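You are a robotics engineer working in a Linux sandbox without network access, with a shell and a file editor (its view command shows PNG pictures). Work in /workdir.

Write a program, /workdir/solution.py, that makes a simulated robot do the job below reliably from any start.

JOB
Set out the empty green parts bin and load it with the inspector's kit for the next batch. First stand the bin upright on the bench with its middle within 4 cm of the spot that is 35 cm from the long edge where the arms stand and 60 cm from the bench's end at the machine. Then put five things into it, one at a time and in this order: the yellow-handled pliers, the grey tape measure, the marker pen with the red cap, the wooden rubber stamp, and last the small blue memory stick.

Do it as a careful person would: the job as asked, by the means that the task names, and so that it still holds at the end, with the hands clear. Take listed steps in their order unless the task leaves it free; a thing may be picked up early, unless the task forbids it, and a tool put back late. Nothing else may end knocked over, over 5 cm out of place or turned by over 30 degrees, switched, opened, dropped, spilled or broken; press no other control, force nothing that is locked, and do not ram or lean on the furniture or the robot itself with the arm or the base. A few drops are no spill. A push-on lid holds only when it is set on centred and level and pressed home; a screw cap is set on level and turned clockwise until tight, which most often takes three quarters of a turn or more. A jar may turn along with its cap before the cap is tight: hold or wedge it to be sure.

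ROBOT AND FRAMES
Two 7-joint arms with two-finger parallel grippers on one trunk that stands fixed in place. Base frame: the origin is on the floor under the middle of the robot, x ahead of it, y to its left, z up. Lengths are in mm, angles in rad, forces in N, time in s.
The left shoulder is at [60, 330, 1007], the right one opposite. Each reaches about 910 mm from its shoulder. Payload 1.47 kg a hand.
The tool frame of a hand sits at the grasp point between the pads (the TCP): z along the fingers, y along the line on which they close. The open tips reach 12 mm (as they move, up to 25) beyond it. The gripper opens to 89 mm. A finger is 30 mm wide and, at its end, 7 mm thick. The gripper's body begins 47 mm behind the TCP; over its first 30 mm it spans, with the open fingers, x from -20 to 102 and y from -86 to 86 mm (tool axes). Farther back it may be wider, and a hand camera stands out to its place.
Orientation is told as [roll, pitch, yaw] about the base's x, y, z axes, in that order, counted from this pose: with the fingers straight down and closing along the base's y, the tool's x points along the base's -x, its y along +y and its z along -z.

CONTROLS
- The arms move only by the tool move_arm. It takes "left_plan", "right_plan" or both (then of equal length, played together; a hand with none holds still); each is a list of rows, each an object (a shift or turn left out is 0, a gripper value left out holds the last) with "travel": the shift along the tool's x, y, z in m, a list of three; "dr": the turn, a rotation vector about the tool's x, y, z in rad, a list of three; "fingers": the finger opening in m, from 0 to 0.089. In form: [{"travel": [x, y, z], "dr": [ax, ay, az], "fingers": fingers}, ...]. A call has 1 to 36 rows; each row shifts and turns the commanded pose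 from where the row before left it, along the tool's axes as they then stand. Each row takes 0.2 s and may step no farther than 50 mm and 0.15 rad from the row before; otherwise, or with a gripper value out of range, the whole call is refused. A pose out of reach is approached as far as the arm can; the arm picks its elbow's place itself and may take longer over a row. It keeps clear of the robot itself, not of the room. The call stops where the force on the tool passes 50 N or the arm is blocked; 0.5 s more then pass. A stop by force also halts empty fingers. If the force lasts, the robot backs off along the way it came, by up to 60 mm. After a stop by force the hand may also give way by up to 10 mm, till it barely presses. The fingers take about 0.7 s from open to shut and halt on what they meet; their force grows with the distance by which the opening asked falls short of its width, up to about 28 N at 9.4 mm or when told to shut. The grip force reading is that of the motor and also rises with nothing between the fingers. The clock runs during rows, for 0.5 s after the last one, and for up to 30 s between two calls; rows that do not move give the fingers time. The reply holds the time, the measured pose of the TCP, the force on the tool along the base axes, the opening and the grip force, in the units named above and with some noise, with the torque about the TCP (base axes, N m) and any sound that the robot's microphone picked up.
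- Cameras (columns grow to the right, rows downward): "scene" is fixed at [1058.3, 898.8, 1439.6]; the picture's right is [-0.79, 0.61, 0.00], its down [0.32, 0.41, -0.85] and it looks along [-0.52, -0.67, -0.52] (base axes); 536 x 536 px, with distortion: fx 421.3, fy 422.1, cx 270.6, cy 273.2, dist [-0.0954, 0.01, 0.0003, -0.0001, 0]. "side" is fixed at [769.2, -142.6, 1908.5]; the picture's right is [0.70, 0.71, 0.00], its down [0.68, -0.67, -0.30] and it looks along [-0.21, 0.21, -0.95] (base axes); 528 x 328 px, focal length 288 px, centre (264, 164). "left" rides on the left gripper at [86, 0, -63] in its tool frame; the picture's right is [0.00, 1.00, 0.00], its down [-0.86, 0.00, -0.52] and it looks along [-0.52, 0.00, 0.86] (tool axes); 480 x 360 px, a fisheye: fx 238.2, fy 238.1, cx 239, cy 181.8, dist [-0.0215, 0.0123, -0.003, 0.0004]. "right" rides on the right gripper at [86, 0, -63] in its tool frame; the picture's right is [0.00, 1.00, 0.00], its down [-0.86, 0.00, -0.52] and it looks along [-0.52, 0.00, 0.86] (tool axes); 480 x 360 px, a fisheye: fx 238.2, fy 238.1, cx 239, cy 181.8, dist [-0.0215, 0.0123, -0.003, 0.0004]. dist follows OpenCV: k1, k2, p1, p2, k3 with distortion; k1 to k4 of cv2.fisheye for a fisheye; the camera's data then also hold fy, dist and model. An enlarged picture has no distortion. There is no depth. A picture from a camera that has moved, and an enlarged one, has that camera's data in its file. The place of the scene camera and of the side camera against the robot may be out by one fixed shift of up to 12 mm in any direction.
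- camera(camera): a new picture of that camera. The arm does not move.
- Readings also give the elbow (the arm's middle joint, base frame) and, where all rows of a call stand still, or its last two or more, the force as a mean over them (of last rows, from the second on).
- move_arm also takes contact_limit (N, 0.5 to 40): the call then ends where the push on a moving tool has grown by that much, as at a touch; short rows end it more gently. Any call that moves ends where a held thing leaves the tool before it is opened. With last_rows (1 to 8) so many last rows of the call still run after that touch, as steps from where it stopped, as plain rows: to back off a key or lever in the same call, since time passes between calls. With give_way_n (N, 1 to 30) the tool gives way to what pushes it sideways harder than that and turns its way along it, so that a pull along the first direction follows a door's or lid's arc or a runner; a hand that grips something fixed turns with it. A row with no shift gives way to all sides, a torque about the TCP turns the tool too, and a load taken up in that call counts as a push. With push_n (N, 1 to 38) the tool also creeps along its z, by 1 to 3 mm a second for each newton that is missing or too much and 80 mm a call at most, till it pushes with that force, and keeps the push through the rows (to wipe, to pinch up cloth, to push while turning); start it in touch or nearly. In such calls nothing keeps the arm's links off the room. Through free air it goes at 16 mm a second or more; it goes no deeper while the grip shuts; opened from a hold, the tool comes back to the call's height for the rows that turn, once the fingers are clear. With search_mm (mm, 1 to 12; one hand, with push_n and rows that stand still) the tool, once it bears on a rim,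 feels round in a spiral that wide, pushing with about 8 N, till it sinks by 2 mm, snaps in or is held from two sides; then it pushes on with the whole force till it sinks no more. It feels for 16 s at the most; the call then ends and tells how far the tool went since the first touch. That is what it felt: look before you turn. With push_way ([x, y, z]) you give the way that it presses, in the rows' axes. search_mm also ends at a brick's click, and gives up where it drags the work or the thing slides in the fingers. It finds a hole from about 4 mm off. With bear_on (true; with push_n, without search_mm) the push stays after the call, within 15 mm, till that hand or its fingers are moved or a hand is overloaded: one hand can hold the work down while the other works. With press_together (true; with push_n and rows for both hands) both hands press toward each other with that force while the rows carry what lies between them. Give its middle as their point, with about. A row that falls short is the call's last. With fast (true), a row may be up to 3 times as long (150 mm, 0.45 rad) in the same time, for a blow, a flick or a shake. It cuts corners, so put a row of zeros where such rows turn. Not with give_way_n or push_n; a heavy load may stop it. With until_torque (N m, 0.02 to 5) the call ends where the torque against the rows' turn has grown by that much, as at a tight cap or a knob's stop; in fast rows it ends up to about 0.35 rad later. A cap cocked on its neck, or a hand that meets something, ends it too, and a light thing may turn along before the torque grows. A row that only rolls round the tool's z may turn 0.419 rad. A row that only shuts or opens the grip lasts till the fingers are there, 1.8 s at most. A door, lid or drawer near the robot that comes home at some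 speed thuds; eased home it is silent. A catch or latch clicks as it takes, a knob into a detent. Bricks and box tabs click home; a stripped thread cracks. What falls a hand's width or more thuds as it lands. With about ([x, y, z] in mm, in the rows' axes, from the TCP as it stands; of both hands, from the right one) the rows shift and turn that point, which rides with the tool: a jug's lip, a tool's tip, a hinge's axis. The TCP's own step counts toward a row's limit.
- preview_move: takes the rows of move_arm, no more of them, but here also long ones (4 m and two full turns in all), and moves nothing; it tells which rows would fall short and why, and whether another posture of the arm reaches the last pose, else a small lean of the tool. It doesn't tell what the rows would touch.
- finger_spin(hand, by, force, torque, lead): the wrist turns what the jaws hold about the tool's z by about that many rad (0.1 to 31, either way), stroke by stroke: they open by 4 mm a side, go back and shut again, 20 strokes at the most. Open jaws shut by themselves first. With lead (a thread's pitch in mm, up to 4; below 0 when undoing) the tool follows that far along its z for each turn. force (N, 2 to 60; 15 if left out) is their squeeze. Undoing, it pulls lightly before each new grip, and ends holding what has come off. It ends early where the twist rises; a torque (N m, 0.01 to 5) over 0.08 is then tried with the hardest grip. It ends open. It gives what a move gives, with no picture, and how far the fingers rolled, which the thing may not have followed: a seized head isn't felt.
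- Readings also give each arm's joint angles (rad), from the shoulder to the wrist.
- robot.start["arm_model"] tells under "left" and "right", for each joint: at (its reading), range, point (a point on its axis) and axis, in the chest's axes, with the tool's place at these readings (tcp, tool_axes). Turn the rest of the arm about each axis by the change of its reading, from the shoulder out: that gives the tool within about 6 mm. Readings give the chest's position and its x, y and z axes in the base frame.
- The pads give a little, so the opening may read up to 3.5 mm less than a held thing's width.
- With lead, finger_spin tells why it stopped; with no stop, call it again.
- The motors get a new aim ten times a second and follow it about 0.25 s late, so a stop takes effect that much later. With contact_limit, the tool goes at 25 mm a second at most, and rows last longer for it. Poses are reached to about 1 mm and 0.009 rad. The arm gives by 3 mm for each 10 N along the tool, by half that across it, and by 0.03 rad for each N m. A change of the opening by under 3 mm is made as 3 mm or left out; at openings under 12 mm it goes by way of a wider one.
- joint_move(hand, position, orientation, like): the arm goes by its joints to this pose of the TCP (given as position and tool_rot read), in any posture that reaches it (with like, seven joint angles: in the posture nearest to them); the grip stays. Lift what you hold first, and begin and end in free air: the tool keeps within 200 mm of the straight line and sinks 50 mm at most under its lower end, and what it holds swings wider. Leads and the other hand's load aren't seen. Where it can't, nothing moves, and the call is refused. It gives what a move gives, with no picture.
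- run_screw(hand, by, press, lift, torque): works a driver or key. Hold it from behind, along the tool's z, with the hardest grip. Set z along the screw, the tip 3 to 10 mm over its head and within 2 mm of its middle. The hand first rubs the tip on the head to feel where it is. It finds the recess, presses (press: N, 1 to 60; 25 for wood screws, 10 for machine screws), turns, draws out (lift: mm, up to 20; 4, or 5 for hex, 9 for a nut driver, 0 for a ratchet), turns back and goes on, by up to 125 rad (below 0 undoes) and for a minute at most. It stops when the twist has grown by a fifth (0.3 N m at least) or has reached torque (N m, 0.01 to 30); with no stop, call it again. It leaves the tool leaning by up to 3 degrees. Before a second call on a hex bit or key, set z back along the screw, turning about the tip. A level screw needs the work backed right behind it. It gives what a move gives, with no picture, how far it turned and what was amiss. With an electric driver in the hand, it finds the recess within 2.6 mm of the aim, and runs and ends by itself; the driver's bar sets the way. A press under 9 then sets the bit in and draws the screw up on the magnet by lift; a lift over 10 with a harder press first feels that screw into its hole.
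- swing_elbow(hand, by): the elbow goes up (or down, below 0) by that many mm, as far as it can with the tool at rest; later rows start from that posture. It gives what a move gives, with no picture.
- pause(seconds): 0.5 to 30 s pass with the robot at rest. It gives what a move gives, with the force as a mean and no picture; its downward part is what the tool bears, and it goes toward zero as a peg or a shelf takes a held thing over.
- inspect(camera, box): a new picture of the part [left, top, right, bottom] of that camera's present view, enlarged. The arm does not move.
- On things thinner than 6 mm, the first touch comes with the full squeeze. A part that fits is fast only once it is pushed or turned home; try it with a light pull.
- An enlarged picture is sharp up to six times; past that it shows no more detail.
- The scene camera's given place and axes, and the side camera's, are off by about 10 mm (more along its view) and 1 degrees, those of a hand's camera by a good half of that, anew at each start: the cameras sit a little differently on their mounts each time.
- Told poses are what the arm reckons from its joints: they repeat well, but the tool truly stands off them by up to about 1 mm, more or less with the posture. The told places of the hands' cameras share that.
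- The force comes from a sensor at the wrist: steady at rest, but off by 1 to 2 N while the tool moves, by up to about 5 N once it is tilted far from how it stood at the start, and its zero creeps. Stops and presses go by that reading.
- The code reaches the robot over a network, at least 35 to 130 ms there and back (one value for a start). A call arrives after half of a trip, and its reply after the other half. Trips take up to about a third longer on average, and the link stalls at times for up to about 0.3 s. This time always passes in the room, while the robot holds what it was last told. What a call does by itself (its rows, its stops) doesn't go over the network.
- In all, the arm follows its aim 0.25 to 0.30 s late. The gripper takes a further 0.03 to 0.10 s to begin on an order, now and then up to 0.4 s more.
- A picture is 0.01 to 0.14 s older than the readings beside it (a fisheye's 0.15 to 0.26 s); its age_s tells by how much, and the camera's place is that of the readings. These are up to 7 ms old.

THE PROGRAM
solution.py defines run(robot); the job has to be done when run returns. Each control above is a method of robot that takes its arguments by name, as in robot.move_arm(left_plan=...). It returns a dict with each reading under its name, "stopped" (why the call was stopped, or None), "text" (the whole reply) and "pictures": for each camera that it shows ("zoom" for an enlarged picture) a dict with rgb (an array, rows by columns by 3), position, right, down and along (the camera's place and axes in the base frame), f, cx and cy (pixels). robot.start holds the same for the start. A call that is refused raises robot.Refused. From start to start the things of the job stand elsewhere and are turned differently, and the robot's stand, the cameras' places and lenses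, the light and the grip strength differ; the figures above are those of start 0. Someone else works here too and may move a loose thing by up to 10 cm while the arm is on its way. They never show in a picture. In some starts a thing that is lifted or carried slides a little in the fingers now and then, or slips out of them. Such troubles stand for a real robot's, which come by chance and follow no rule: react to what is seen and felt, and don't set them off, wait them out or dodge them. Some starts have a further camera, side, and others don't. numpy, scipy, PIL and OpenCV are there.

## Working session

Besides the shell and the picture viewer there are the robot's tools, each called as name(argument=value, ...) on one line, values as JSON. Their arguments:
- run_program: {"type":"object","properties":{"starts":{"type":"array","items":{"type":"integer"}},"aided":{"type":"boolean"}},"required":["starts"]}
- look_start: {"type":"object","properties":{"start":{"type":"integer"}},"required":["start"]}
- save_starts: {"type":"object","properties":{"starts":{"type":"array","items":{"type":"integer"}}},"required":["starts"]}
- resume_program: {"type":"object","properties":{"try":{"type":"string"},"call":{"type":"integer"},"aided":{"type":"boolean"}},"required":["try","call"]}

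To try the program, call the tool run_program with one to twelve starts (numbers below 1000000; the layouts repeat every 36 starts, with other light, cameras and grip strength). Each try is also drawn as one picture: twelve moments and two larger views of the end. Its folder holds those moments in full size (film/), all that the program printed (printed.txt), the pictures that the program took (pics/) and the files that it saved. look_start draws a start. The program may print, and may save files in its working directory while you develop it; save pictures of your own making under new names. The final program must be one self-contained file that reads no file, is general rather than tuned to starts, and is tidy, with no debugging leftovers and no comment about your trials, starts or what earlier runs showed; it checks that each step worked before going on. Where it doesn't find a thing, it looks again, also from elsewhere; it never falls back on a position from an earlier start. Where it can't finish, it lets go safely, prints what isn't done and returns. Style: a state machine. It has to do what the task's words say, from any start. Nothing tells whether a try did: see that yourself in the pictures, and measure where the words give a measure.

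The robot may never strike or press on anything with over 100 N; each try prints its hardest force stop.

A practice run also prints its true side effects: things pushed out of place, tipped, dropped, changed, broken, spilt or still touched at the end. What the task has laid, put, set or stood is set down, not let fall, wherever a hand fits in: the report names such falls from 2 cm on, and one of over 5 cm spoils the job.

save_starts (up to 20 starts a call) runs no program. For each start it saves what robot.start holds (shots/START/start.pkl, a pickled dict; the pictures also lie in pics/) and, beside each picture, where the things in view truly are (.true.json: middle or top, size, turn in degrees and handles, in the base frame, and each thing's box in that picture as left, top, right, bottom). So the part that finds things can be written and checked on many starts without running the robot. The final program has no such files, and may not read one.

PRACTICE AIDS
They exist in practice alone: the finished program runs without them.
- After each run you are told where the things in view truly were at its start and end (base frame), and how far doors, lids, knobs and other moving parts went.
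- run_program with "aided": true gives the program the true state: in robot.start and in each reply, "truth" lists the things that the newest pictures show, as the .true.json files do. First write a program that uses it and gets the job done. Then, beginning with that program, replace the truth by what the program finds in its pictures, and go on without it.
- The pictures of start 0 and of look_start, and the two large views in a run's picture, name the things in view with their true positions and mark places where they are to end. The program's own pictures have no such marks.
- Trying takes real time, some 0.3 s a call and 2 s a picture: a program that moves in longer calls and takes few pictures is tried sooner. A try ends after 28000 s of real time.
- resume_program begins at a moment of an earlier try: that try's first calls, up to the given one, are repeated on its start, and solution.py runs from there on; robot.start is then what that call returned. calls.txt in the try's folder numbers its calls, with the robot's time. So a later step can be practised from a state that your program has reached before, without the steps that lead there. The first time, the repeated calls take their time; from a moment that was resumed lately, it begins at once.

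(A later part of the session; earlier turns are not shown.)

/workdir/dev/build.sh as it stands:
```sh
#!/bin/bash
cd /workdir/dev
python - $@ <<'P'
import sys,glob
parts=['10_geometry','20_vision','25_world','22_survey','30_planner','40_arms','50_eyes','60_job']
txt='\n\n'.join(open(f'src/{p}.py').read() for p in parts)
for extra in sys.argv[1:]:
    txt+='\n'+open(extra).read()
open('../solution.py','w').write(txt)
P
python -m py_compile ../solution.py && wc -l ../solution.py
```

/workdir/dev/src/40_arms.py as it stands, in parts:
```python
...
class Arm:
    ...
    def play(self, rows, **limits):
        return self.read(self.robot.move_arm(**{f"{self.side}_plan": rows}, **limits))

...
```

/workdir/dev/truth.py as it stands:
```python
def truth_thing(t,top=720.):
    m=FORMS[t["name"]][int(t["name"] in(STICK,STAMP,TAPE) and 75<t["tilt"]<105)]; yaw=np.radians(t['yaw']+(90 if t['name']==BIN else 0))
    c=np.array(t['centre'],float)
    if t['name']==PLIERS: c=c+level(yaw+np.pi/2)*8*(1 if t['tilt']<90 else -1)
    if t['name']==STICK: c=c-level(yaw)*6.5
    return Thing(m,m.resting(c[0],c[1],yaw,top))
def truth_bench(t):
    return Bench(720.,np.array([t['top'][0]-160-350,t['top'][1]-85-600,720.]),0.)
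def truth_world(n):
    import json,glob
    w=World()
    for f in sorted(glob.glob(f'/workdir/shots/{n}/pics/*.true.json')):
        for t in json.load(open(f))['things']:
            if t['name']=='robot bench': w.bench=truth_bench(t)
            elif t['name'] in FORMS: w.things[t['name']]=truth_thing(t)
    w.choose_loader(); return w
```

run_program(starts=[520,521,522,523,524,525,526,527,528,529,530,531])

```text
start 520: the program ran to its end; ended at 493 s after 251 calls; force stops 0; side effects: none; picture: runs/031_start520/film.png
truly, at the start (base frame, mm): parts bin middle [763.0, 241.0, 782.0], turned -170.0 degrees; robot bench top [1000.0, 85.0, 720.0], turned 180.0 degrees; pliers middle [560.0, -64.0, 728.0], turned -166.0 degrees; tape measure middle [789.0, -257.0, 753.0], turned -150.0 degrees; marker pen middle [679.0, -388.0, 729.0], turned 83.0 degrees; rubber stamp middle [532.0, 53.0, 759.0], turned 56.0 degrees; memory stick middle [700.0, -150.0, 724.0], turned 180.0 degrees
truly, at the end (base frame, mm): parts bin middle [818.0, -8.0, 782.0], turned -73.0 degrees; robot bench top [1000.0, 85.0, 720.0], turned 180.0 degrees; pliers middle [838.0, 12.0, 732.0], turned 164.0 degrees; tape measure middle [762.0, -53.0, 757.0], turned 155.0 degrees; marker pen middle [830.0, 12.0, 747.0], turned -128.0 degrees; rubber stamp middle [747.0, -5.0, 763.0], turned 156.0 degrees; memory stick middle [801.0, 3.0, 745.0], turned -131.0 degrees
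The parts bin slipped out of the fingers.
The bin stands on its spot, with the kit in it.

start 521: the program ran to its end; ended at 721 s after 356 calls; force stops 0; side effects: none; picture: runs/031_start521/film.png
truly, at the start (base frame, mm): parts bin middle [803.0, 253.0, 782.0], turned 0.0 degrees; robot bench top [1000.0, 85.0, 720.0], turned -180.0 degrees; pliers middle [653.0, -3.0, 728.0], turned -92.0 degrees; tape measure middle [800.0, -213.0, 753.0], turned 99.0 degrees; marker pen middle [656.0, -250.0, 729.0], turned 46.0 degrees; rubber stamp middle [555.0, 135.0, 759.0], turned 172.0 degrees; memory stick middle [680.0, -140.0, 724.0], turned 123.0 degrees
truly, at the end (base frame, mm): parts bin middle [819.0, -8.0, 782.0], turned -73.0 degrees; robot bench top [1000.0, 85.0, 720.0], turned -180.0 degrees; pliers middle [839.0, 10.0, 732.0], turned 164.0 degrees; tape measure middle [763.0, -53.0, 757.0], turned -24.0 degrees; marker pen middle [832.0, 7.0, 748.0], turned 52.0 degrees; rubber stamp middle [749.0, -7.0, 763.0], turned 155.0 degrees; memory stick middle [804.0, 19.0, 741.0], turned 57.0 degrees
The tape measure slipped out of the fingers.
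The rubber stamp slipped out of the fingers.
The memory stick slipped out of the fingers.
The bin stands on its spot, with the kit in it.

start 522: the program ran to its end; ended at 573 s after 294 calls; force stops 0; side effects: none; picture: runs/031_start522/film.png
truly, at the start (base frame, mm): parts bin middle [807.0, 270.0, 782.0], turned 172.0 degrees; robot bench top [1000.0, 35.0, 720.0], turned -180.0 degrees; pliers middle [574.0, -99.0, 728.0], turned -147.0 degrees; tape measure middle [789.0, -222.0, 753.0], turned -140.0 degrees; marker pen middle [637.0, -246.0, 729.0], turned 179.0 degrees; rubber stamp middle [568.0, 13.0, 759.0], turned 74.0 degrees; memory stick middle [700.0, -200.0, 724.0], turned -180.0 degrees
truly, at the end (base frame, mm): parts bin middle [832.0, -47.0, 782.0], turned -75.0 degrees; robot bench top [1000.0, 35.0, 720.0], turned -180.0 degrees; pliers middle [853.0, -28.0, 732.0], turned 162.0 degrees; tape measure middle [773.0, -88.0, 757.0], turned 153.0 degrees; marker pen middle [837.0, -27.0, 746.0], turned -126.0 degrees; rubber stamp middle [763.0, -38.0, 763.0], turned 155.0 degrees; memory stick middle [816.0, -32.0, 746.0], turned -124.0 degrees
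The bin stands on its spot, with the kit in it.

start 523: the program ran to its end; ended at 889 s after 435 calls; force stops 0; side effects: none; picture: runs/031_start523/film.png
truly, at the start (base frame, mm): parts bin middle [827.0, 209.0, 782.0], turned 13.0 degrees; robot bench top [1050.0, 135.0, 720.0], turned -180.0 degrees; pliers middle [592.0, -43.0, 728.0], turned 91.0 degrees; tape measure middle [843.0, -215.0, 753.0], turned -43.0 degrees; marker pen middle [635.0, -305.0, 729.0], turned -121.0 degrees; rubber stamp middle [587.0, 124.0, 759.0], turned -172.0 degrees; memory stick middle [739.0, -159.0, 724.0], turned -171.0 degrees
truly, at the end (base frame, mm): parts bin middle [863.0, 62.0, 782.0], turned -115.0 degrees; robot bench top [1050.0, 135.0, 720.0], turned -180.0 degrees; pliers middle [891.0, 67.0, 732.0], turned 123.0 degrees; tape measure middle [793.0, 67.0, 757.0], turned 113.0 degrees; marker pen middle [888.0, 69.0, 748.0], turned -173.0 degrees; rubber stamp middle [811.0, 109.0, 763.0], turned 117.0 degrees; memory stick middle [860.0, 81.0, 745.0], turned -172.0 degrees
The marker pen slipped out of the fingers.
The rubber stamp slipped out of the fingers.
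The rubber stamp slipped out of the fingers.
The rubber stamp slipped out of the fingers.
The rubber stamp slipped out of the fingers.
The bin stands on its spot, with the kit in it.

start 524: the program ran to its end; ended at 532 s after 275 calls; force stops 0; side effects: none; picture: runs/031_start524/film.png
truly, at the start (base frame, mm): parts bin middle [774.0, 263.0, 782.0], turned 78.0 degrees; robot bench top [1000.0, 135.0, 720.0], turned 180.0 degrees; pliers middle [562.0, -59.0, 728.0], turned -144.0 degrees; tape measure middle [829.0, -276.0, 753.0], turned 107.0 degrees; marker pen middle [643.0, -308.0, 729.0], turned -24.0 degrees; rubber stamp middle [574.0, 92.0, 759.0], turned 44.0 degrees; memory stick middle [719.0, -136.0, 724.0], turned -97.0 degrees
truly, at the end (base frame, mm): parts bin middle [818.0, 38.0, 782.0], turned -70.0 degrees; robot bench top [1000.0, 135.0, 720.0], turned 180.0 degrees; pliers middle [835.0, 59.0, 732.0], turned 169.0 degrees; tape measure middle [766.0, -10.0, 757.0], turned 158.0 degrees; marker pen middle [839.0, 54.0, 747.0], turned 54.0 degrees; rubber stamp middle [747.0, 37.0, 763.0], turned 160.0 degrees; memory stick middle [809.0, 47.0, 746.0], turned -122.0 degrees
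The bin stands on its spot, with the kit in it.

start 525: the program ran to its end; ended at 673 s after 333 calls; force stops 0; side effects: none; picture: runs/031_start525/film.png
truly, at the start (base frame, mm): parts bin middle [797.0, 180.0, 782.0], turned 82.0 degrees; robot bench top [1000.0, 85.0, 720.0], turned 180.0 degrees; pliers middle [562.0, -113.0, 728.0], turned -145.0 degrees; tape measure middle [823.0, -250.0, 753.0], turned -75.0 degrees; marker pen middle [675.0, -310.0, 729.0], turned 79.0 degrees; rubber stamp middle [591.0, 97.0, 759.0], turned 155.0 degrees; memory stick middle [752.0, -191.0, 724.0], turned 124.0 degrees
truly, at the end (base frame, mm): parts bin middle [817.0, -11.0, 782.0], turned -73.0 degrees; robot bench top [1000.0, 85.0, 720.0], turned 180.0 degrees; pliers middle [838.0, 10.0, 732.0], turned 164.0 degrees; tape measure middle [761.0, -56.0, 757.0], turned -25.0 degrees; marker pen middle [841.0, 0.0, 746.0], turned 54.0 degrees; rubber stamp middle [747.0, -9.0, 763.0], turned 154.0 degrees; memory stick middle [809.0, -6.0, 742.0], turned -118.0 degrees
The bin stands on its spot, with the kit in it.

start 526: the program ran to its end; ended at 511 s after 262 calls; force stops 0; side effects: none; picture: runs/031_start526/film.png
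truly, at the start (base frame, mm): parts bin middle [750.0, 335.0, 782.0], turned -90.0 degrees; robot bench top [1000.0, 135.0, 720.0], turned 180.0 degrees; pliers middle [538.0, -39.0, 728.0], turned 111.0 degrees; tape measure middle [820.0, -238.0, 753.0], turned -22.0 degrees; marker pen middle [643.0, -348.0, 729.0], turned 51.0 degrees; rubber stamp middle [626.0, 112.0, 759.0], turned -150.0 degrees; memory stick middle [758.0, -132.0, 724.0], turned -159.0 degrees
truly, at the end (base frame, mm): parts bin middle [815.0, 35.0, 782.0], turned -70.0 degrees; robot bench top [1000.0, 135.0, 720.0], turned 180.0 degrees; pliers middle [835.0, 56.0, 732.0], turned 167.0 degrees; tape measure middle [763.0, -12.0, 757.0], turned -21.0 degrees; marker pen middle [836.0, 50.0, 747.0], turned 55.0 degrees; rubber stamp middle [744.0, 37.0, 763.0], turned -19.0 degrees; memory stick middle [804.0, 45.0, 746.0], turned -121.0 degrees
The bin stands on its spot, with the kit in it.

start 527: the program ran to its end; ended at 467 s after 233 calls; force stops 0; side effects: none; picture: runs/031_start527/film.png
truly, at the start (base frame, mm): parts bin middle [842.0, 102.0, 782.0], turned 11.0 degrees; robot bench top [1000.0, 35.0, 720.0], turned 180.0 degrees; pliers middle [613.0, -163.0, 728.0], turned -97.0 degrees; tape measure middle [805.0, -225.0, 753.0], turned -8.0 degrees; marker pen middle [660.0, -385.0, 729.0], turned -89.0 degrees; rubber stamp middle [545.0, -84.0, 759.0], turned 86.0 degrees; memory stick middle [700.0, -200.0, 724.0], turned 180.0 degrees
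truly, at the end (base frame, mm): parts bin middle [833.0, -55.0, 782.0], turned -76.0 degrees; robot bench top [1000.0, 35.0, 720.0], turned 180.0 degrees; pliers middle [851.0, -38.0, 732.0], turned 161.0 degrees; tape measure middle [774.0, -97.0, 757.0], turned -28.0 degrees; marker pen middle [854.0, -45.0, 747.0], turned 51.0 degrees; rubber stamp middle [759.0, -48.0, 763.0], turned 153.0 degrees; memory stick middle [825.0, -46.0, 742.0], turned -122.0 degrees
The bin stands on its spot, with the kit in it.

start 528: the program ran to its end; ended at 513 s after 265 calls; force stops 0; side effects: none; picture: runs/031_start528/film.png
truly, at the start (base frame, mm): parts bin middle [855.0, 216.0, 782.0], turned -95.0 degrees; robot bench top [1000.0, 135.0, 720.0], turned 180.0 degrees; pliers middle [584.0, -88.0, 728.0], turned -47.0 degrees; tape measure middle [902.0, -173.0, 753.0], turned 179.0 degrees; marker pen middle [723.0, -297.0, 729.0], turned 61.0 degrees; rubber stamp middle [616.0, 105.0, 759.0], turned -74.0 degrees; memory stick middle [757.0, -112.0, 724.0], turned -21.0 degrees
truly, at the end (base frame, mm): parts bin middle [816.0, 41.0, 782.0], turned -70.0 degrees; robot bench top [1000.0, 135.0, 720.0], turned 180.0 degrees; pliers middle [833.0, 63.0, 732.0], turned 166.0 degrees; tape measure middle [763.0, -7.0, 757.0], turned 158.0 degrees; marker pen middle [836.0, 57.0, 747.0], turned 55.0 degrees; rubber stamp middle [747.0, 39.0, 763.0], turned -22.0 degrees; memory stick middle [815.0, 60.0, 747.0], turned 58.0 degrees
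The bin stands on its spot, with the kit in it.

start 529: the program ran to its end; ended at 735 s after 393 calls; force stops 0; side effects: none; picture: runs/031_start529/film.png
truly, at the start (base frame, mm): parts bin middle [805.0, 224.0, 782.0], turned -90.0 degrees; robot bench top [1000.0, 135.0, 720.0], turned 180.0 degrees; pliers middle [609.0, -3.0, 728.0], turned 180.0 degrees; tape measure middle [865.0, -234.0, 753.0], turned 102.0 degrees; marker pen middle [624.0, -264.0, 729.0], turned -53.0 degrees; rubber stamp middle [563.0, 93.0, 759.0], turned -61.0 degrees; memory stick middle [823.0, -127.0, 724.0], turned -177.0 degrees
truly, at the end (base frame, mm): parts bin middle [815.0, 38.0, 782.0], turned -70.0 degrees; robot bench top [1000.0, 135.0, 720.0], turned 180.0 degrees; pliers middle [835.0, 61.0, 732.0], turned 163.0 degrees; tape measure middle [762.0, -10.0, 757.0], turned 158.0 degrees; marker pen middle [837.0, 54.0, 747.0], turned 55.0 degrees; rubber stamp middle [743.0, 38.0, 763.0], turned -19.0 degrees; memory stick middle [808.0, 46.0, 742.0], turned -125.0 degrees
The pliers slipped out of the fingers.
The pliers slipped out of the fingers.
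The pliers slipped out of the fingers.
The pliers slipped out of the fingers.
The tape measure slipped out of the fingers.
The marker pen slipped out of the fingers.
The bin stands on its spot, with the kit in it.

start 530: the program ran to its end; ended at 542 s after 277 calls; force stops 0; side effects: none; picture: runs/031_start530/film.png
truly, at the start (base frame, mm): parts bin middle [801.0, 217.0, 782.0], turned -168.0 degrees; robot bench top [1000.0, 85.0, 720.0], turned -180.0 degrees; pliers middle [600.0, -53.0, 728.0], turned -19.0 degrees; tape measure middle [837.0, -220.0, 753.0], turned 89.0 degrees; marker pen middle [665.0, -352.0, 729.0], turned 94.0 degrees; rubber stamp middle [560.0, 54.0, 759.0], turned 12.0 degrees; memory stick middle [708.0, -173.0, 724.0], turned -168.0 degrees
truly, at the end (base frame, mm): parts bin middle [818.0, -10.0, 782.0], turned -73.0 degrees; robot bench top [1000.0, 85.0, 720.0], turned -180.0 degrees; pliers middle [838.0, 10.0, 732.0], turned 164.0 degrees; tape measure middle [762.0, -56.0, 757.0], turned 156.0 degrees; marker pen middle [836.0, 6.0, 748.0], turned 54.0 degrees; rubber stamp middle [747.0, -7.0, 763.0], turned -24.0 degrees; memory stick middle [808.0, -2.0, 745.0], turned -116.0 degrees
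The bin stands on its spot, with the kit in it.

start 531: the program ran to its end; ended at 494 s after 261 calls; force stops 0; side effects: none; picture: runs/031_start531/film.png
truly, at the start (base frame, mm): parts bin middle [750.0, 335.0, 782.0], turned -90.0 degrees; robot bench top [1000.0, 135.0, 720.0], turned 180.0 degrees; pliers middle [537.0, -39.0, 728.0], turned -99.0 degrees; tape measure middle [784.0, -118.0, 753.0], turned -131.0 degrees; marker pen middle [598.0, -239.0, 729.0], turned 93.0 degrees; rubber stamp middle [556.0, 141.0, 759.0], turned 124.0 degrees; memory stick middle [681.0, -61.0, 724.0], turned -12.0 degrees
truly, at the end (base frame, mm): parts bin middle [820.0, 38.0, 782.0], turned -70.0 degrees; robot bench top [1000.0, 135.0, 720.0], turned 180.0 degrees; pliers middle [835.0, 58.0, 732.0], turned 165.0 degrees; tape measure middle [765.0, -11.0, 757.0], turned 158.0 degrees; marker pen middle [843.0, 49.0, 746.0], turned 56.0 degrees; rubber stamp middle [748.0, 38.0, 763.0], turned 159.0 degrees; memory stick middle [807.0, 36.0, 740.0], turned -128.0 degrees
The parts bin slipped out of the fingers.
The rubber stamp slipped out of the fingers.
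The bin stands on its spot, with the kit in it.
```

run_program(starts=[532,533,534,535,536,537,538,539,540,541,542,543])

```text
start 532: the program ran to its end; ended at 802 s after 427 calls; force stops 0; side effects: none; picture: runs/032_start532/film.png
truly, at the start (base frame, mm): parts bin middle [827.0, 302.0, 782.0], turned 174.0 degrees; robot bench top [1000.0, 135.0, 720.0], turned 180.0 degrees; pliers middle [607.0, 76.0, 728.0], turned 19.0 degrees; tape measure middle [828.0, -160.0, 753.0], turned 139.0 degrees; marker pen middle [660.0, -266.0, 729.0], turned -4.0 degrees; rubber stamp middle [582.0, 183.0, 759.0], turned 19.0 degrees; memory stick middle [746.0, -107.0, 724.0], turned 155.0 degrees
truly, at the end (base frame, mm): parts bin middle [814.0, 32.0, 782.0], turned -70.0 degrees; robot bench top [1000.0, 135.0, 720.0], turned 180.0 degrees; pliers middle [831.0, 55.0, 732.0], turned 168.0 degrees; tape measure middle [759.0, -16.0, 757.0], turned -21.0 degrees; marker pen middle [831.0, 50.0, 749.0], turned 53.0 degrees; rubber stamp middle [743.0, 31.0, 763.0], turned 159.0 degrees; memory stick middle [789.0, 35.0, 737.0], turned -119.0 degrees
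The pliers slipped out of the fingers.
The pliers slipped out of the fingers.
The marker pen slipped out of the fingers.
The rubber stamp slipped out of the fingers.
The rubber stamp slipped out of the fingers.
The bin stands on its spot, with the kit in it.

start 533: the program ran to its end; ended at 618 s after 313 calls; force stops 0; side effects: none; picture: runs/032_start533/film.png
truly, at the start (base frame, mm): parts bin middle [904.0, 171.0, 782.0], turned 91.0 degrees; robot bench top [1000.0, 85.0, 720.0], turned 180.0 degrees; pliers middle [651.0, -100.0, 728.0], turned 71.0 degrees; tape measure middle [874.0, -237.0, 753.0], turned 160.0 degrees; marker pen middle [658.0, -387.0, 729.0], turned -147.0 degrees; rubber stamp middle [523.0, 27.0, 759.0], turned -110.0 degrees; memory stick middle [774.0, -180.0, 724.0], turned -38.0 degrees
truly, at the end (base frame, mm): parts bin middle [822.0, -7.0, 782.0], turned -73.0 degrees; robot bench top [1000.0, 85.0, 720.0], turned 180.0 degrees; pliers middle [839.0, 11.0, 732.0], turned 164.0 degrees; tape measure middle [766.0, -54.0, 757.0], turned 156.0 degrees; marker pen middle [844.0, 8.0, 747.0], turned 53.0 degrees; rubber stamp middle [749.0, -4.0, 763.0], turned -23.0 degrees; memory stick middle [812.0, 3.0, 741.0], turned -127.0 degrees
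The marker pen slipped out of the fingers.
The bin stands on its spot, with the kit in it.

start 534: the program ran to its end; ended at 477 s after 232 calls; force stops 0; side effects: none; picture: runs/032_start534/film.png
truly, at the start (base frame, mm): parts bin middle [763.0, 143.0, 782.0], turned 95.0 degrees; robot bench top [1000.0, 85.0, 720.0], turned 180.0 degrees; pliers middle [555.0, -100.0, 728.0], turned 50.0 degrees; tape measure middle [808.0, -308.0, 753.0], turned 64.0 degrees; marker pen middle [623.0, -351.0, 729.0], turned -180.0 degrees; rubber stamp middle [535.0, 54.0, 759.0], turned 150.0 degrees; memory stick middle [673.0, -200.0, 724.0], turned -51.0 degrees
truly, at the end (base frame, mm): parts bin middle [817.0, -10.0, 782.0], turned -73.0 degrees; robot bench top [1000.0, 85.0, 720.0], turned 180.0 degrees; pliers middle [833.0, 9.0, 732.0], turned 163.0 degrees; tape measure middle [761.0, -55.0, 757.0], turned -24.0 degrees; marker pen middle [840.0, 2.0, 746.0], turned 54.0 degrees; rubber stamp middle [746.0, -7.0, 763.0], turned 157.0 degrees; memory stick middle [810.0, 14.0, 746.0], turned 59.0 degrees
The bin stands on its spot, with the kit in it.

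start 535: the program ran to its end; ended at 381 s after 191 calls; force stops 0; side effects: none; picture: runs/032_start535/film.png
truly, at the start (base frame, mm): parts bin middle [784.0, 188.0, 782.0], turned -89.0 degrees; robot bench top [1000.0, 35.0, 720.0], turned 180.0 degrees; pliers middle [600.0, -16.0, 728.0], turned 144.0 degrees; tape measure middle [828.0, -260.0, 753.0], turned -13.0 degrees; marker pen middle [655.0, -358.0, 729.0], turned 92.0 degrees; rubber stamp middle [596.0, 104.0, 759.0], turned 161.0 degrees; memory stick middle [726.0, -212.0, 724.0], turned 55.0 degrees
truly, at the end (base frame, mm): parts bin middle [831.0, -52.0, 782.0], turned -76.0 degrees; robot bench top [1000.0, 35.0, 720.0], turned 180.0 degrees; pliers middle [851.0, -35.0, 732.0], turned 162.0 degrees; tape measure middle [772.0, -93.0, 757.0], turned -28.0 degrees; marker pen middle [855.0, -41.0, 746.0], turned 51.0 degrees; rubber stamp middle [760.0, -45.0, 763.0], turned 152.0 degrees; memory stick middle [825.0, -28.0, 745.0], turned 56.0 degrees
The bin stands on its spot, with the kit in it.

start 536: the program ran to its end; ended at 777 s after 396 calls; force stops 0; side effects: none; picture: runs/032_start536/film.png
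truly, at the start (base frame, mm): parts bin middle [806.0, 303.0, 782.0], turned 174.0 degrees; robot bench top [1000.0, 85.0, 720.0], turned 180.0 degrees; pliers middle [570.0, -78.0, 728.0], turned 48.0 degrees; tape measure middle [873.0, -237.0, 753.0], turned -94.0 degrees; marker pen middle [627.0, -333.0, 729.0], turned -146.0 degrees; rubber stamp middle [531.0, 68.0, 759.0], turned -85.0 degrees; memory stick middle [684.0, -197.0, 724.0], turned -14.0 degrees
truly, at the end (base frame, mm): parts bin middle [816.0, -11.0, 782.0], turned -72.0 degrees; robot bench top [1000.0, 85.0, 720.0], turned 180.0 degrees; pliers middle [835.0, 10.0, 732.0], turned 165.0 degrees; tape measure middle [758.0, -55.0, 757.0], turned -25.0 degrees; marker pen middle [829.0, 7.0, 749.0], turned 51.0 degrees; rubber stamp middle [747.0, -7.0, 763.0], turned -25.0 degrees; memory stick middle [812.0, 11.0, 747.0], turned 55.0 degrees
The pliers slipped out of the fingers.
The tape measure slipped out of the fingers.
The marker pen slipped out of the fingers.
The marker pen slipped out of the fingers.
The rubber stamp slipped out of the fingers.
The bin stands on its spot, with the kit in it.

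start 537: the program ran to its end; ended at 414 s after 213 calls; force stops 0; side effects: none; picture: runs/032_start537/film.png
truly, at the start (base frame, mm): parts bin middle [820.0, 110.0, 782.0], turned -6.0 degrees; robot bench top [1000.0, 35.0, 720.0], turned 180.0 degrees; pliers middle [564.0, -218.0, 728.0], turned -122.0 degrees; tape measure middle [842.0, -296.0, 753.0], turned 153.0 degrees; marker pen middle [711.0, -378.0, 729.0], turned -142.0 degrees; rubber stamp middle [548.0, -54.0, 759.0], turned 89.0 degrees; memory stick middle [758.0, -242.0, 724.0], turned 6.0 degrees
truly, at the end (base frame, mm): parts bin middle [832.0, -56.0, 782.0], turned -77.0 degrees; robot bench top [1000.0, 35.0, 720.0], turned 180.0 degrees; pliers middle [853.0, -39.0, 732.0], turned 160.0 degrees; tape measure middle [774.0, -98.0, 757.0], turned 151.0 degrees; marker pen middle [846.0, -40.0, 748.0], turned -128.0 degrees; rubber stamp middle [761.0, -51.0, 763.0], turned 155.0 degrees; memory stick middle [826.0, -35.0, 745.0], turned 56.0 degrees
The bin stands on its spot, with the kit in it.

start 538: the program ran to its end; ended at 471 s after 234 calls; force stops 0; side effects: none; picture: runs/032_start538/film.png
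truly, at the start (base frame, mm): parts bin middle [887.0, 176.0, 782.0], turned 155.0 degrees; robot bench top [1000.0, 135.0, 720.0], turned -180.0 degrees; pliers middle [566.0, -99.0, 728.0], turned -98.0 degrees; tape measure middle [791.0, -148.0, 753.0], turned -90.0 degrees; marker pen middle [611.0, -318.0, 729.0], turned -132.0 degrees; rubber stamp middle [579.0, 51.0, 759.0], turned -175.0 degrees; memory stick middle [671.0, -122.0, 724.0], turned 83.0 degrees
truly, at the end (base frame, mm): parts bin middle [817.0, 36.0, 782.0], turned -70.0 degrees; robot bench top [1000.0, 135.0, 720.0], turned -180.0 degrees; pliers middle [834.0, 58.0, 732.0], turned 166.0 degrees; tape measure middle [763.0, -12.0, 757.0], turned 158.0 degrees; marker pen middle [831.0, 58.0, 748.0], turned -127.0 degrees; rubber stamp middle [745.0, 37.0, 763.0], turned 160.0 degrees; memory stick middle [809.0, 57.0, 747.0], turned 56.0 degrees
The bin stands on its spot, with the kit in it.

start 539: the program ran to its end; ended at 544 s after 285 calls; force stops 0; side effects: none; picture: runs/032_start539/film.png
truly, at the start (base frame, mm): parts bin middle [791.0, 344.0, 782.0], turned -3.0 degrees; robot bench top [1000.0, 135.0, 720.0], turned 180.0 degrees; pliers middle [521.0, -13.0, 728.0], turned -87.0 degrees; tape measure middle [755.0, -190.0, 753.0], turned -115.0 degrees; marker pen middle [629.0, -212.0, 729.0], turned 78.0 degrees; rubber stamp middle [610.0, 203.0, 759.0], turned -179.0 degrees; memory stick middle [668.0, -27.0, 724.0], turned 20.0 degrees
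truly, at the end (base frame, mm): parts bin middle [820.0, 39.0, 782.0], turned -70.0 degrees; robot bench top [1000.0, 135.0, 720.0], turned 180.0 degrees; pliers middle [837.0, 60.0, 732.0], turned 168.0 degrees; tape measure middle [766.0, -10.0, 757.0], turned 158.0 degrees; marker pen middle [841.0, 54.0, 747.0], turned 54.0 degrees; rubber stamp middle [747.0, 37.0, 763.0], turned 161.0 degrees; memory stick middle [820.0, 57.0, 743.0], turned 54.0 degrees
The parts bin slipped out of the fingers.
The pliers slipped out of the fingers.
The bin stands on its spot, with the kit in it.

start 540: the program ran to its end; ended at 460 s after 237 calls; force stops 0; side effects: none; picture: runs/032_start540/film.png
truly, at the start (base frame, mm): parts bin middle [788.0, 313.0, 782.0], turned 0.0 degrees; robot bench top [1000.0, 85.0, 720.0], turned 180.0 degrees; pliers middle [607.0, -163.0, 728.0], turned -129.0 degrees; tape measure middle [879.0, -241.0, 753.0], turned -36.0 degrees; marker pen middle [640.0, -344.0, 729.0], turned -75.0 degrees; rubber stamp middle [559.0, 62.0, 759.0], turned 48.0 degrees; memory stick middle [714.0, -165.0, 724.0], turned 75.0 degrees
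truly, at the end (base frame, mm): parts bin middle [817.0, -11.0, 782.0], turned -73.0 degrees; robot bench top [1000.0, 85.0, 720.0], turned 180.0 degrees; pliers middle [834.0, 6.0, 732.0], turned 164.0 degrees; tape measure middle [761.0, -57.0, 757.0], turned -25.0 degrees; marker pen middle [832.0, 4.0, 748.0], turned 52.0 degrees; rubber stamp middle [745.0, -8.0, 763.0], turned 157.0 degrees; memory stick middle [805.0, 12.0, 745.0], turned 69.0 degrees
The bin stands on its spot, with the kit in it.

start 541: the program ran to its end; ended at 536 s after 281 calls; force stops 0; side effects: none; picture: runs/032_start541/film.png
truly, at the start (base frame, mm): parts bin middle [820.0, 72.0, 782.0], turned -3.0 degrees; robot bench top [1050.0, 35.0, 720.0], turned 180.0 degrees; pliers middle [593.0, -132.0, 728.0], turned 126.0 degrees; tape measure middle [899.0, -256.0, 753.0], turned 67.0 degrees; marker pen middle [736.0, -307.0, 729.0], turned -99.0 degrees; rubber stamp middle [591.0, 17.0, 759.0], turned -26.0 degrees; memory stick middle [774.0, -204.0, 724.0], turned -12.0 degrees
truly, at the end (base frame, mm): parts bin middle [864.0, -53.0, 782.0], turned -77.0 degrees; robot bench top [1050.0, 35.0, 720.0], turned 180.0 degrees; pliers middle [883.0, -33.0, 732.0], turned 160.0 degrees; tape measure middle [805.0, -93.0, 757.0], turned -28.0 degrees; marker pen middle [877.0, -33.0, 747.0], turned -131.0 degrees; rubber stamp middle [795.0, -46.0, 763.0], turned -30.0 degrees; memory stick middle [859.0, -25.0, 746.0], turned 49.0 degrees
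The bin stands on its spot, with the kit in it.

start 542: the program ran to its end; ended at 321 s after 151 calls; force stops 0; side effects: none; picture: runs/032_start542/film.png
truly, at the start (base frame, mm): parts bin middle [788.0, 332.0, 782.0], turned 178.0 degrees; robot bench top [1000.0, 135.0, 720.0], turned 180.0 degrees; pliers middle [661.0, 41.0, 728.0], turned 71.0 degrees; tape measure middle [786.0, -144.0, 753.0], turned 79.0 degrees; marker pen middle [679.0, -244.0, 729.0], turned -34.0 degrees; rubber stamp middle [552.0, 194.0, 759.0], turned -152.0 degrees; memory stick middle [700.0, -100.0, 724.0], turned 180.0 degrees
truly, at the end (base frame, mm): parts bin middle [788.0, 332.0, 782.0], turned 178.0 degrees; robot bench top [1000.0, 135.0, 720.0], turned 180.0 degrees; pliers middle [591.0, 27.0, 728.0], turned -82.0 degrees; tape measure middle [786.0, -144.0, 753.0], turned 79.0 degrees; marker pen middle [679.0, -244.0, 729.0], turned -34.0 degrees; rubber stamp middle [552.0, 194.0, 759.0], turned -152.0 degrees; memory stick middle [663.0, -132.0, 724.0], turned 166.0 degrees
Not finished, since the parts bin took too many tries. Not done: standing the bin on its spot, loading the pliers, loading the tape measure, loading the marker pen, loading the rubber stamp, loading the memory stick.

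start 543: the program ran to its end; ended at 458 s after 235 calls; force stops 0; side effects: none; picture: runs/032_start543/film.png
truly, at the start (base frame, mm): parts bin middle [806.0, 182.0, 782.0], turned -75.0 degrees; robot bench top [1050.0, 35.0, 720.0], turned 180.0 degrees; pliers middle [635.0, -141.0, 728.0], turned -3.0 degrees; tape measure middle [857.0, -311.0, 753.0], turned -131.0 degrees; marker pen middle [685.0, -379.0, 729.0], turned -47.0 degrees; rubber stamp middle [637.0, -12.0, 759.0], turned -157.0 degrees; memory stick middle [710.0, -230.0, 724.0], turned -176.0 degrees
truly, at the end (base frame, mm): parts bin middle [865.0, -56.0, 782.0], turned -77.0 degrees; robot bench top [1050.0, 35.0, 720.0], turned 180.0 degrees; pliers middle [881.0, -36.0, 732.0], turned 161.0 degrees; tape measure middle [807.0, -98.0, 757.0], turned 152.0 degrees; marker pen middle [880.0, -42.0, 748.0], turned 49.0 degrees; rubber stamp middle [793.0, -48.0, 763.0], turned -27.0 degrees; memory stick middle [854.0, -44.0, 746.0], turned -129.0 degrees
The bin stands on its spot, with the kit in it.
```

View /workdir/runs/032_start542/film.png

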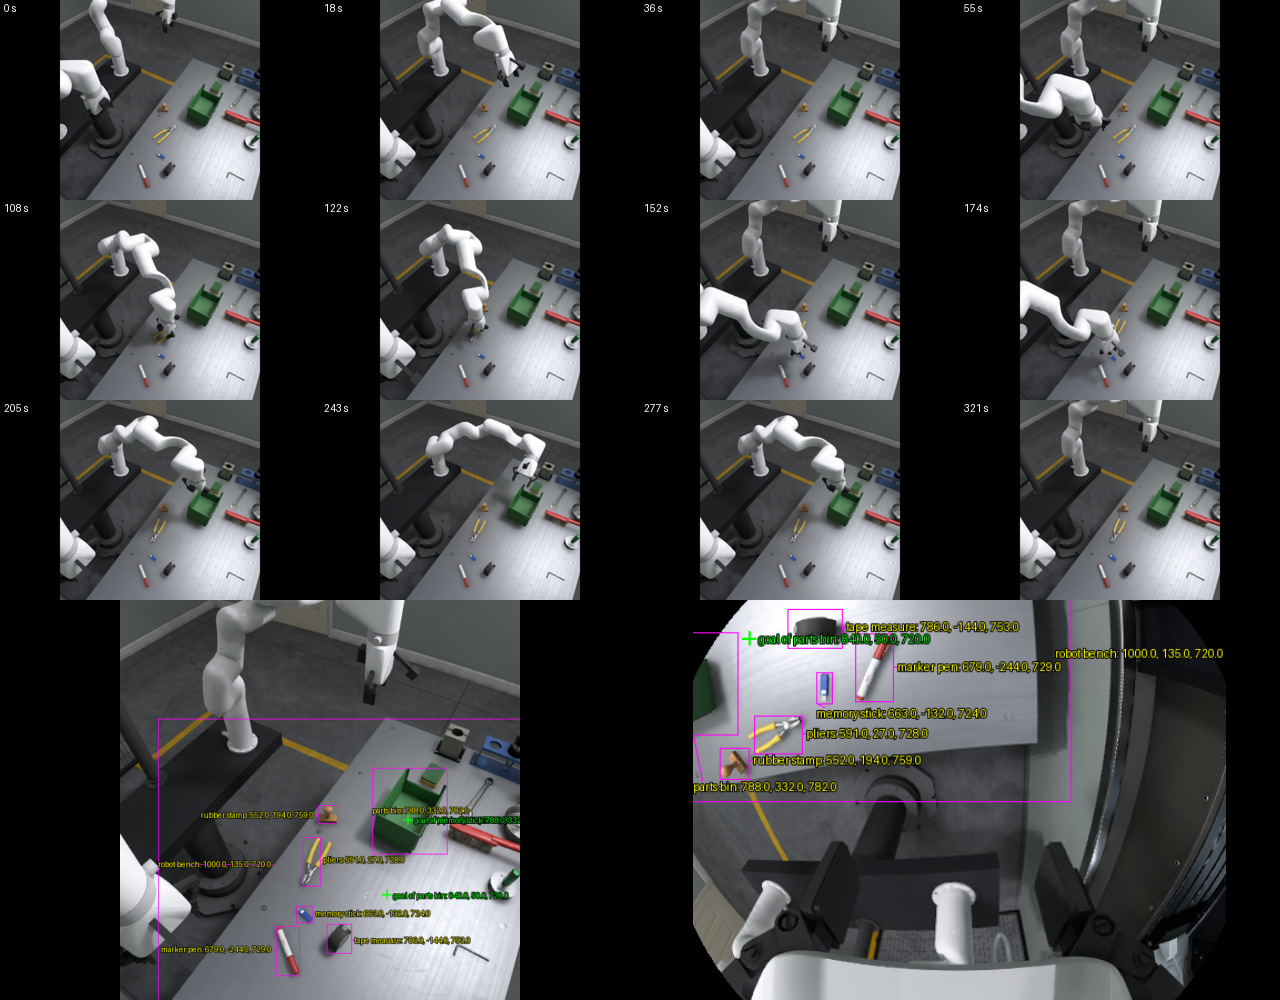

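```bash
cd /workdir/dev; cat ../runs/032_start542/calls.txt | awk '{printf "%s:%s ", $1, $4} END{print ""}' | sed 's/move_arm/m/g; s/pause/p/g; s/camera/CAM/g'; ./build.sh truth.py trace.py
```

```text
1:joint_move 2:joint_move 3:m 4:m 5:p 6:CAM 7:m 8:p 9:CAM 10:m 11:p 12:CAM 13:m 14:m 15:p 16:CAM 17:m 18:m 19:m 20:p 21:CAM 22:m 23:p 24:CAM 25:m 26:p 27:CAM 28:m 29:p 30:CAM 31:m 32:m 33:m 34:m 35:p 36:CAM 37:m 38:m 39:m 40:m 41:m 42:m 43:m 44:m 45:m 46:m 47:m 48:m 49:m 50:m 51:m 52:p 53:CAM 54:m 55:m 56:m 57:p 58:CAM 59:m 60:m 61:m 62:m 63:m 64:m 65:m 66:m 67:m 68:m 69:m 70:m 71:m 72:m 73:m 74:m 75:p 76:CAM 77:m 78:m 79:m 80:p 81:CAM 82:m 83:m 84:p 85:CAM 86:m 87:m 88:p 89:CAM 90:m 91:m 92:p 93:CAM 94:m 95:m 96:p 97:CAM 98:m 99:m 100:p 101:CAM 102:m 103:m 104:p 105:CAM 106:m 107:m 108:p 109:CAM 110:m 111:m 112:p 113:CAM 114:m 115:m 116:p 117:CAM 118:m 119:m 120:p 121:CAM 122:m 123:m 124:p 125:CAM 126:m 127:m 128:p 129:CAM 130:m 131:m 132:p 133:CAM 134:m 135:m 136:p 137:CAM 138:m 139:m 140:p 141:CAM 142:m 143:m 144:p 145:CAM 146:m 147:m 148:p 149:CAM 150:m 151:m 
2049 ../solution.py
```

run_program(starts=[542], aided=true)

```text
start 542: the program ran to its end; ended at 323 s after 150 calls; force stops 0; side effects: none; picture: runs/033_start542/film.png
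truly, at the start (base frame, mm): parts bin middle [788.0, 332.0, 782.0], turned 178.0 degrees; robot bench top [1000.0, 135.0, 720.0], turned 180.0 degrees; pliers middle [661.0, 41.0, 728.0], turned 71.0 degrees; tape measure middle [786.0, -144.0, 753.0], turned 79.0 degrees; marker pen middle [679.0, -244.0, 729.0], turned -34.0 degrees; rubber stamp middle [552.0, 194.0, 759.0], turned -152.0 degrees; memory stick middle [700.0, -100.0, 724.0], turned 180.0 degrees
truly, at the end (base frame, mm): parts bin middle [788.0, 332.0, 782.0], turned 178.0 degrees; robot bench top [1000.0, 135.0, 720.0], turned 180.0 degrees; pliers middle [587.0, 13.0, 728.0], turned -86.0 degrees; tape measure middle [786.0, -144.0, 753.0], turned 79.0 degrees; marker pen middle [679.0, -244.0, 729.0], turned -34.0 degrees; rubber stamp middle [552.0, 194.0, 759.0], turned -152.0 degrees; memory stick middle [558.0, -166.0, 724.0], turned 70.0 degrees
Not finished, since the parts bin took too many tries. Not done: standing the bin on its spot, loading the pliers, loading the tape measure, loading the marker pen, loading the rubber stamp, loading the memory stick.
```

```bash
cd /workdir/dev; ./build.sh; cut -c1-190 ../runs/033_start542/trace.txt | head -90
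```

```text
1930 ../solution.py
   posture left [-0.808, -0.267, -0.017, 2.044, -0.003, 1.365, 2.32] -> [-0.124, 0.251, 0.035, 1.196, -0.012, 1.695, 0.01] [ 588.  382. 1150.]
   posture right [1.457, -0.393, -0.857, 2.012, -0.298, 1.403, -2.452] -> [-0.133, 0.251, 0.04, 1.196, -0.009, 1.696, 0.005] [ 587. -383. 1150.]
[54s #29] survey->CHECK top 719.1 spot [840.2  52.8 719.1] yaw -0.0035 clutter 11 doubted set()
   bin f0 [789. 332. 782.] -93 err(0.8,0.1,-1) tilt0
   pliers f0 [653.  43. 727.] 70 err(-0.8,-0.8,-1) tilt1
   measure f0 [ 787. -144.  753.] -99 err(0.8,-0.1,2) tilt1
   pen f0 [ 679. -243.  728.] -34 err(0.2,0.5,-0) tilt0
   stamp f0 [552. 194. 758.] 28 err(0.2,0.3,0) tilt0
   stick f0 [ 707. -100.  724.] 178 err(0.1,-0.3,-2) tilt0
   mounts {'left': array([  1.8,   5.3, -20.8,   2.7, -20.7,   6.9]), 'right': array([  8.5,   1.1,  -8.9, -18.5,   3.9,   3.9])} cpu46
[54s #29] plan->APPROACH pliers f0 left w50 final=False cost 3.2 from [653.  43. 727.] to [594.  16. 727.] cpu2
   see8 pliers f0 0.88 (rival 0.58) [654.  43. 727.] moved 1.2 0.00  err(0.4,-1.0,-0) tilt1
[110s #40] grasp->CARRY width 53.2 off [-0.5  0.3  0.5] cpu0
   let go at [ 0.4 -0.2  0.8] w 53.2
   see9 pliers f0 0.90 (rival 0.62) [595.  14. 727.] moved 2.0 0.00  err(-0.1,0.2,-1) tilt1
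[132s #51] plan->APPROACH stick f0 left w18 final=False cost 3.3 from [ 707. -100.  724.] to [ 556. -172.  724.] cpu4
   see10 stick f0 0.95 (rival 0.00) [ 706. -101.  724.] moved 0.5 0.03  err(-0.2,-0.6,-0) tilt0
[153s #62] grasp->CARRY width 18.0 off [ 0.3 -0.1  0.3] cpu0
   let go at [-0.5  0.1  0.3] w 18.0
   see11 stick f0 0.94 (rival 0.00) [ 555. -174.  724.] moved 2.0 0.02  err(-0.5,-1.6,-1) tilt0
[174s #73] plan->APPROACH bin f0 left w3.0 final=True cost 3.8 from [789. 332. 782.] to [815.  40. 782.] cpu1
   see12 bin f0 0.80 (rival 0.00) [786. 318. 782.] moved 14.6 0.01  err(-2.3,-14.1,-0) tilt0 BAD
[182s #77] approach->PLAN  cpu0
[182s #77] plan->APPROACH bin f0 left w3.0 final=True cost 3.3 from [786. 318. 782.] to [815.  40. 782.] cpu1
   posture left [-0.456, 0.361, 0.913, 1.178, -0.286, 1.733, 0.175] -> [0.166, 0.253, 0.042, 1.196, -0.005, 1.695, 0.009] [ 580.  225. 1150.]
   see13 bin f0 0.76 (rival 0.45) [785. 290. 782.] moved 28.3 3.14  err(-3.3,-42.4,180) tilt0 BAD
[196s #84] approach->PLAN  cpu0
[196s #84] plan->APPROACH bin f0 left w3.0 final=True cost 0.2 from [785. 290. 782.] to [815.  40. 782.] cpu1
   see14 bin f0 0.93 (rival 0.20) [788. 332. 782.] moved 42.1 3.13  err(-0.3,-0.4,-1) tilt0
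[206s #88] approach->PLAN  cpu1
[206s #88] plan->APPROACH bin f0 left w3.0 final=True cost 3.5 from [788. 332. 782.] to [815.  40. 782.] cpu0
   see15 bin f0 0.82 (rival 0.36) [786. 317. 782.] moved 14.2 0.01  err(-2.2,-14.5,-0) tilt0 BAD
[216s #92] approach->PLAN  cpu0
[216s #92] plan->APPROACH bin f0 left w3.0 final=True cost 3.3 from [786. 317. 782.] to [815.  40. 782.] cpu0
   see16 bin f0 0.77 (rival 0.37) [785. 289. 782.] moved 28.4 3.14  err(-3.4,-42.9,180) tilt0 BAD
[220s #96] approach->PLAN  cpu0
[220s #96] plan->APPROACH bin f0 left w3.0 final=True cost 0.2 from [785. 289. 782.] to [815.  40. 782.] cpu0
   see17 bin f0 0.93 (rival 0.21) [788. 332. 782.] moved 42.7 3.13  err(-0.0,-0.4,-1) tilt0
[230s #100] approach->PLAN  cpu1
[230s #100] plan->APPROACH bin f0 left w3.0 final=True cost 3.5 from [788. 332. 782.] to [815.  40. 782.] cpu1
   see18 bin f0 0.80 (rival 0.36) [786. 318. 782.] moved 13.9 0.01  err(-2.1,-14.1,-0) tilt0 BAD
[240s #104] approach->PLAN  cpu0
[240s #104] plan->APPROACH bin f0 left w3.0 final=True cost 3.3 from [786. 318. 782.] to [815.  40. 782.] cpu0
   see19 bin f0 0.75 (rival 0.70) [784. 289. 782.] moved 28.5 3.14  err(-3.6,-42.6,180) tilt0 BAD
[244s #108] approach->PLAN  cpu0
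[244s #108] plan->APPROACH bin f0 left w3.0 final=True cost 0.2 from [784. 289. 782.] to [815.  40. 782.] cpu0
   see20 bin f0 0.93 (rival 0.20) [788. 332. 782.] moved 42.3 3.13  err(-0.2,-0.4,-1) tilt0
[253s #112] approach->PLAN  cpu1
[253s #112] plan->APPROACH bin f0 left w3.0 final=True cost 3.5 from [788. 332. 782.] to [815.  40. 782.] cpu0
   see21 bin f0 0.81 (rival 0.36) [785. 317. 782.] moved 14.5 0.01  err(-2.5,-14.7,-0) tilt0 BAD
[263s #116] approach->PLAN  cpu0
[263s #116] plan->APPROACH bin f0 left w3.0 final=True cost 3.3 from [785. 317. 782.] to [815.  40. 782.] cpu0
   see22 bin f0 0.77 (rival 0.70) [785. 288. 782.] moved 29.0 3.14  err(-3.4,-43.7,180) tilt0 BAD
[267s #120] approach->PLAN  cpu0
[267s #120] plan->APPROACH bin f0 left w3.0 final=True cost 0.2 from [785. 288. 782.] to [815.  40. 782.] cpu0
   see23 bin f0 0.93 (rival 0.20) [788. 331. 782.] moved 43.3 3.14  err(-0.3,-0.5,-1) tilt0
[277s #124] approach->PLAN  cpu1
[277s #124] plan->APPROACH bin f0 left w3.0 final=True cost 3.4 from [788. 331. 782.] to [815.  40. 782.] cpu0
   see24 bin f0 0.82 (rival 0.41) [786. 317. 782.] moved 14.6 0.01  err(-2.1,-15.0,-0) tilt0 BAD
[287s #128] approach->PLAN  cpu0
[287s #128] plan->APPROACH bin f0 left w3.0 final=True cost 3.3 from [786. 317. 782.] to [815.  40. 782.] cpu0
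   see25 bin f0 0.77 (rival 0.37) [784. 289. 782.] moved 28.2 3.14  err(-3.6,-43.2,180) tilt0 BAD
[291s #132] approach->PLAN  cpu0
[291s #132] plan->APPROACH bin f0 left w3.0 final=True cost 0.2 from [784. 289. 782.] to [815.  40. 782.] cpu0
   see26 bin f0 0.93 (rival 0.20) [788. 332. 782.] moved 43.0 3.13  err(-0.5,-0.3,-1) tilt0
[300s #136] approach->PLAN  cpu1
[300s #136] plan->APPROACH bin f0 left w3.0 final=True cost 3.5 from [788. 332. 782.] to [815.  40. 782.] cpu0
   see27 bin f0 0.82 (rival 0.41) [786. 318. 782.] moved 14.1 0.01  err(-2.3,-14.3,-0) tilt0 BAD
[310s #140] approach->PLAN  cpu0
[310s #140] plan->APPROACH bin f0 left w3.0 final=True cost 3.3 from [786. 318. 782.] to [815.  40. 782.] cpu0
   see28 bin f0 0.75 (rival 0.37) [785. 303. 782.] moved 14.3 0.01  err(-2.7,-28.6,-0) tilt0 BAD
[314s #144] approach->PLAN  cpu0
[314s #144] plan->APPROACH bin f0 left w3.0 final=True cost 3.3 from [785. 303. 782.] to [815.  40. 782.] cpu0
   see29 bin f0 0.70 (rival 0.00) [785. 289. 782.] moved 14.6 0.00  err(-3.2,-43.2,0) tilt0 BAD
[319s #149] approach->PLAN  cpu0
[319s #149] plan->GIVE_UP  cpu0
[319s #149] give_up->FINISH  cpu0
Not finished, since the parts bin took too many tries. Not done: standing the bin on its spot, loading the pliers, loading the tape measure, loading the marker pen, loading the rubber stamp,
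[323s #150] finish->DONE bin [784.8 288.8 781.6] spot [840.2  52.8 719.1] loaded 0 cpu0
```

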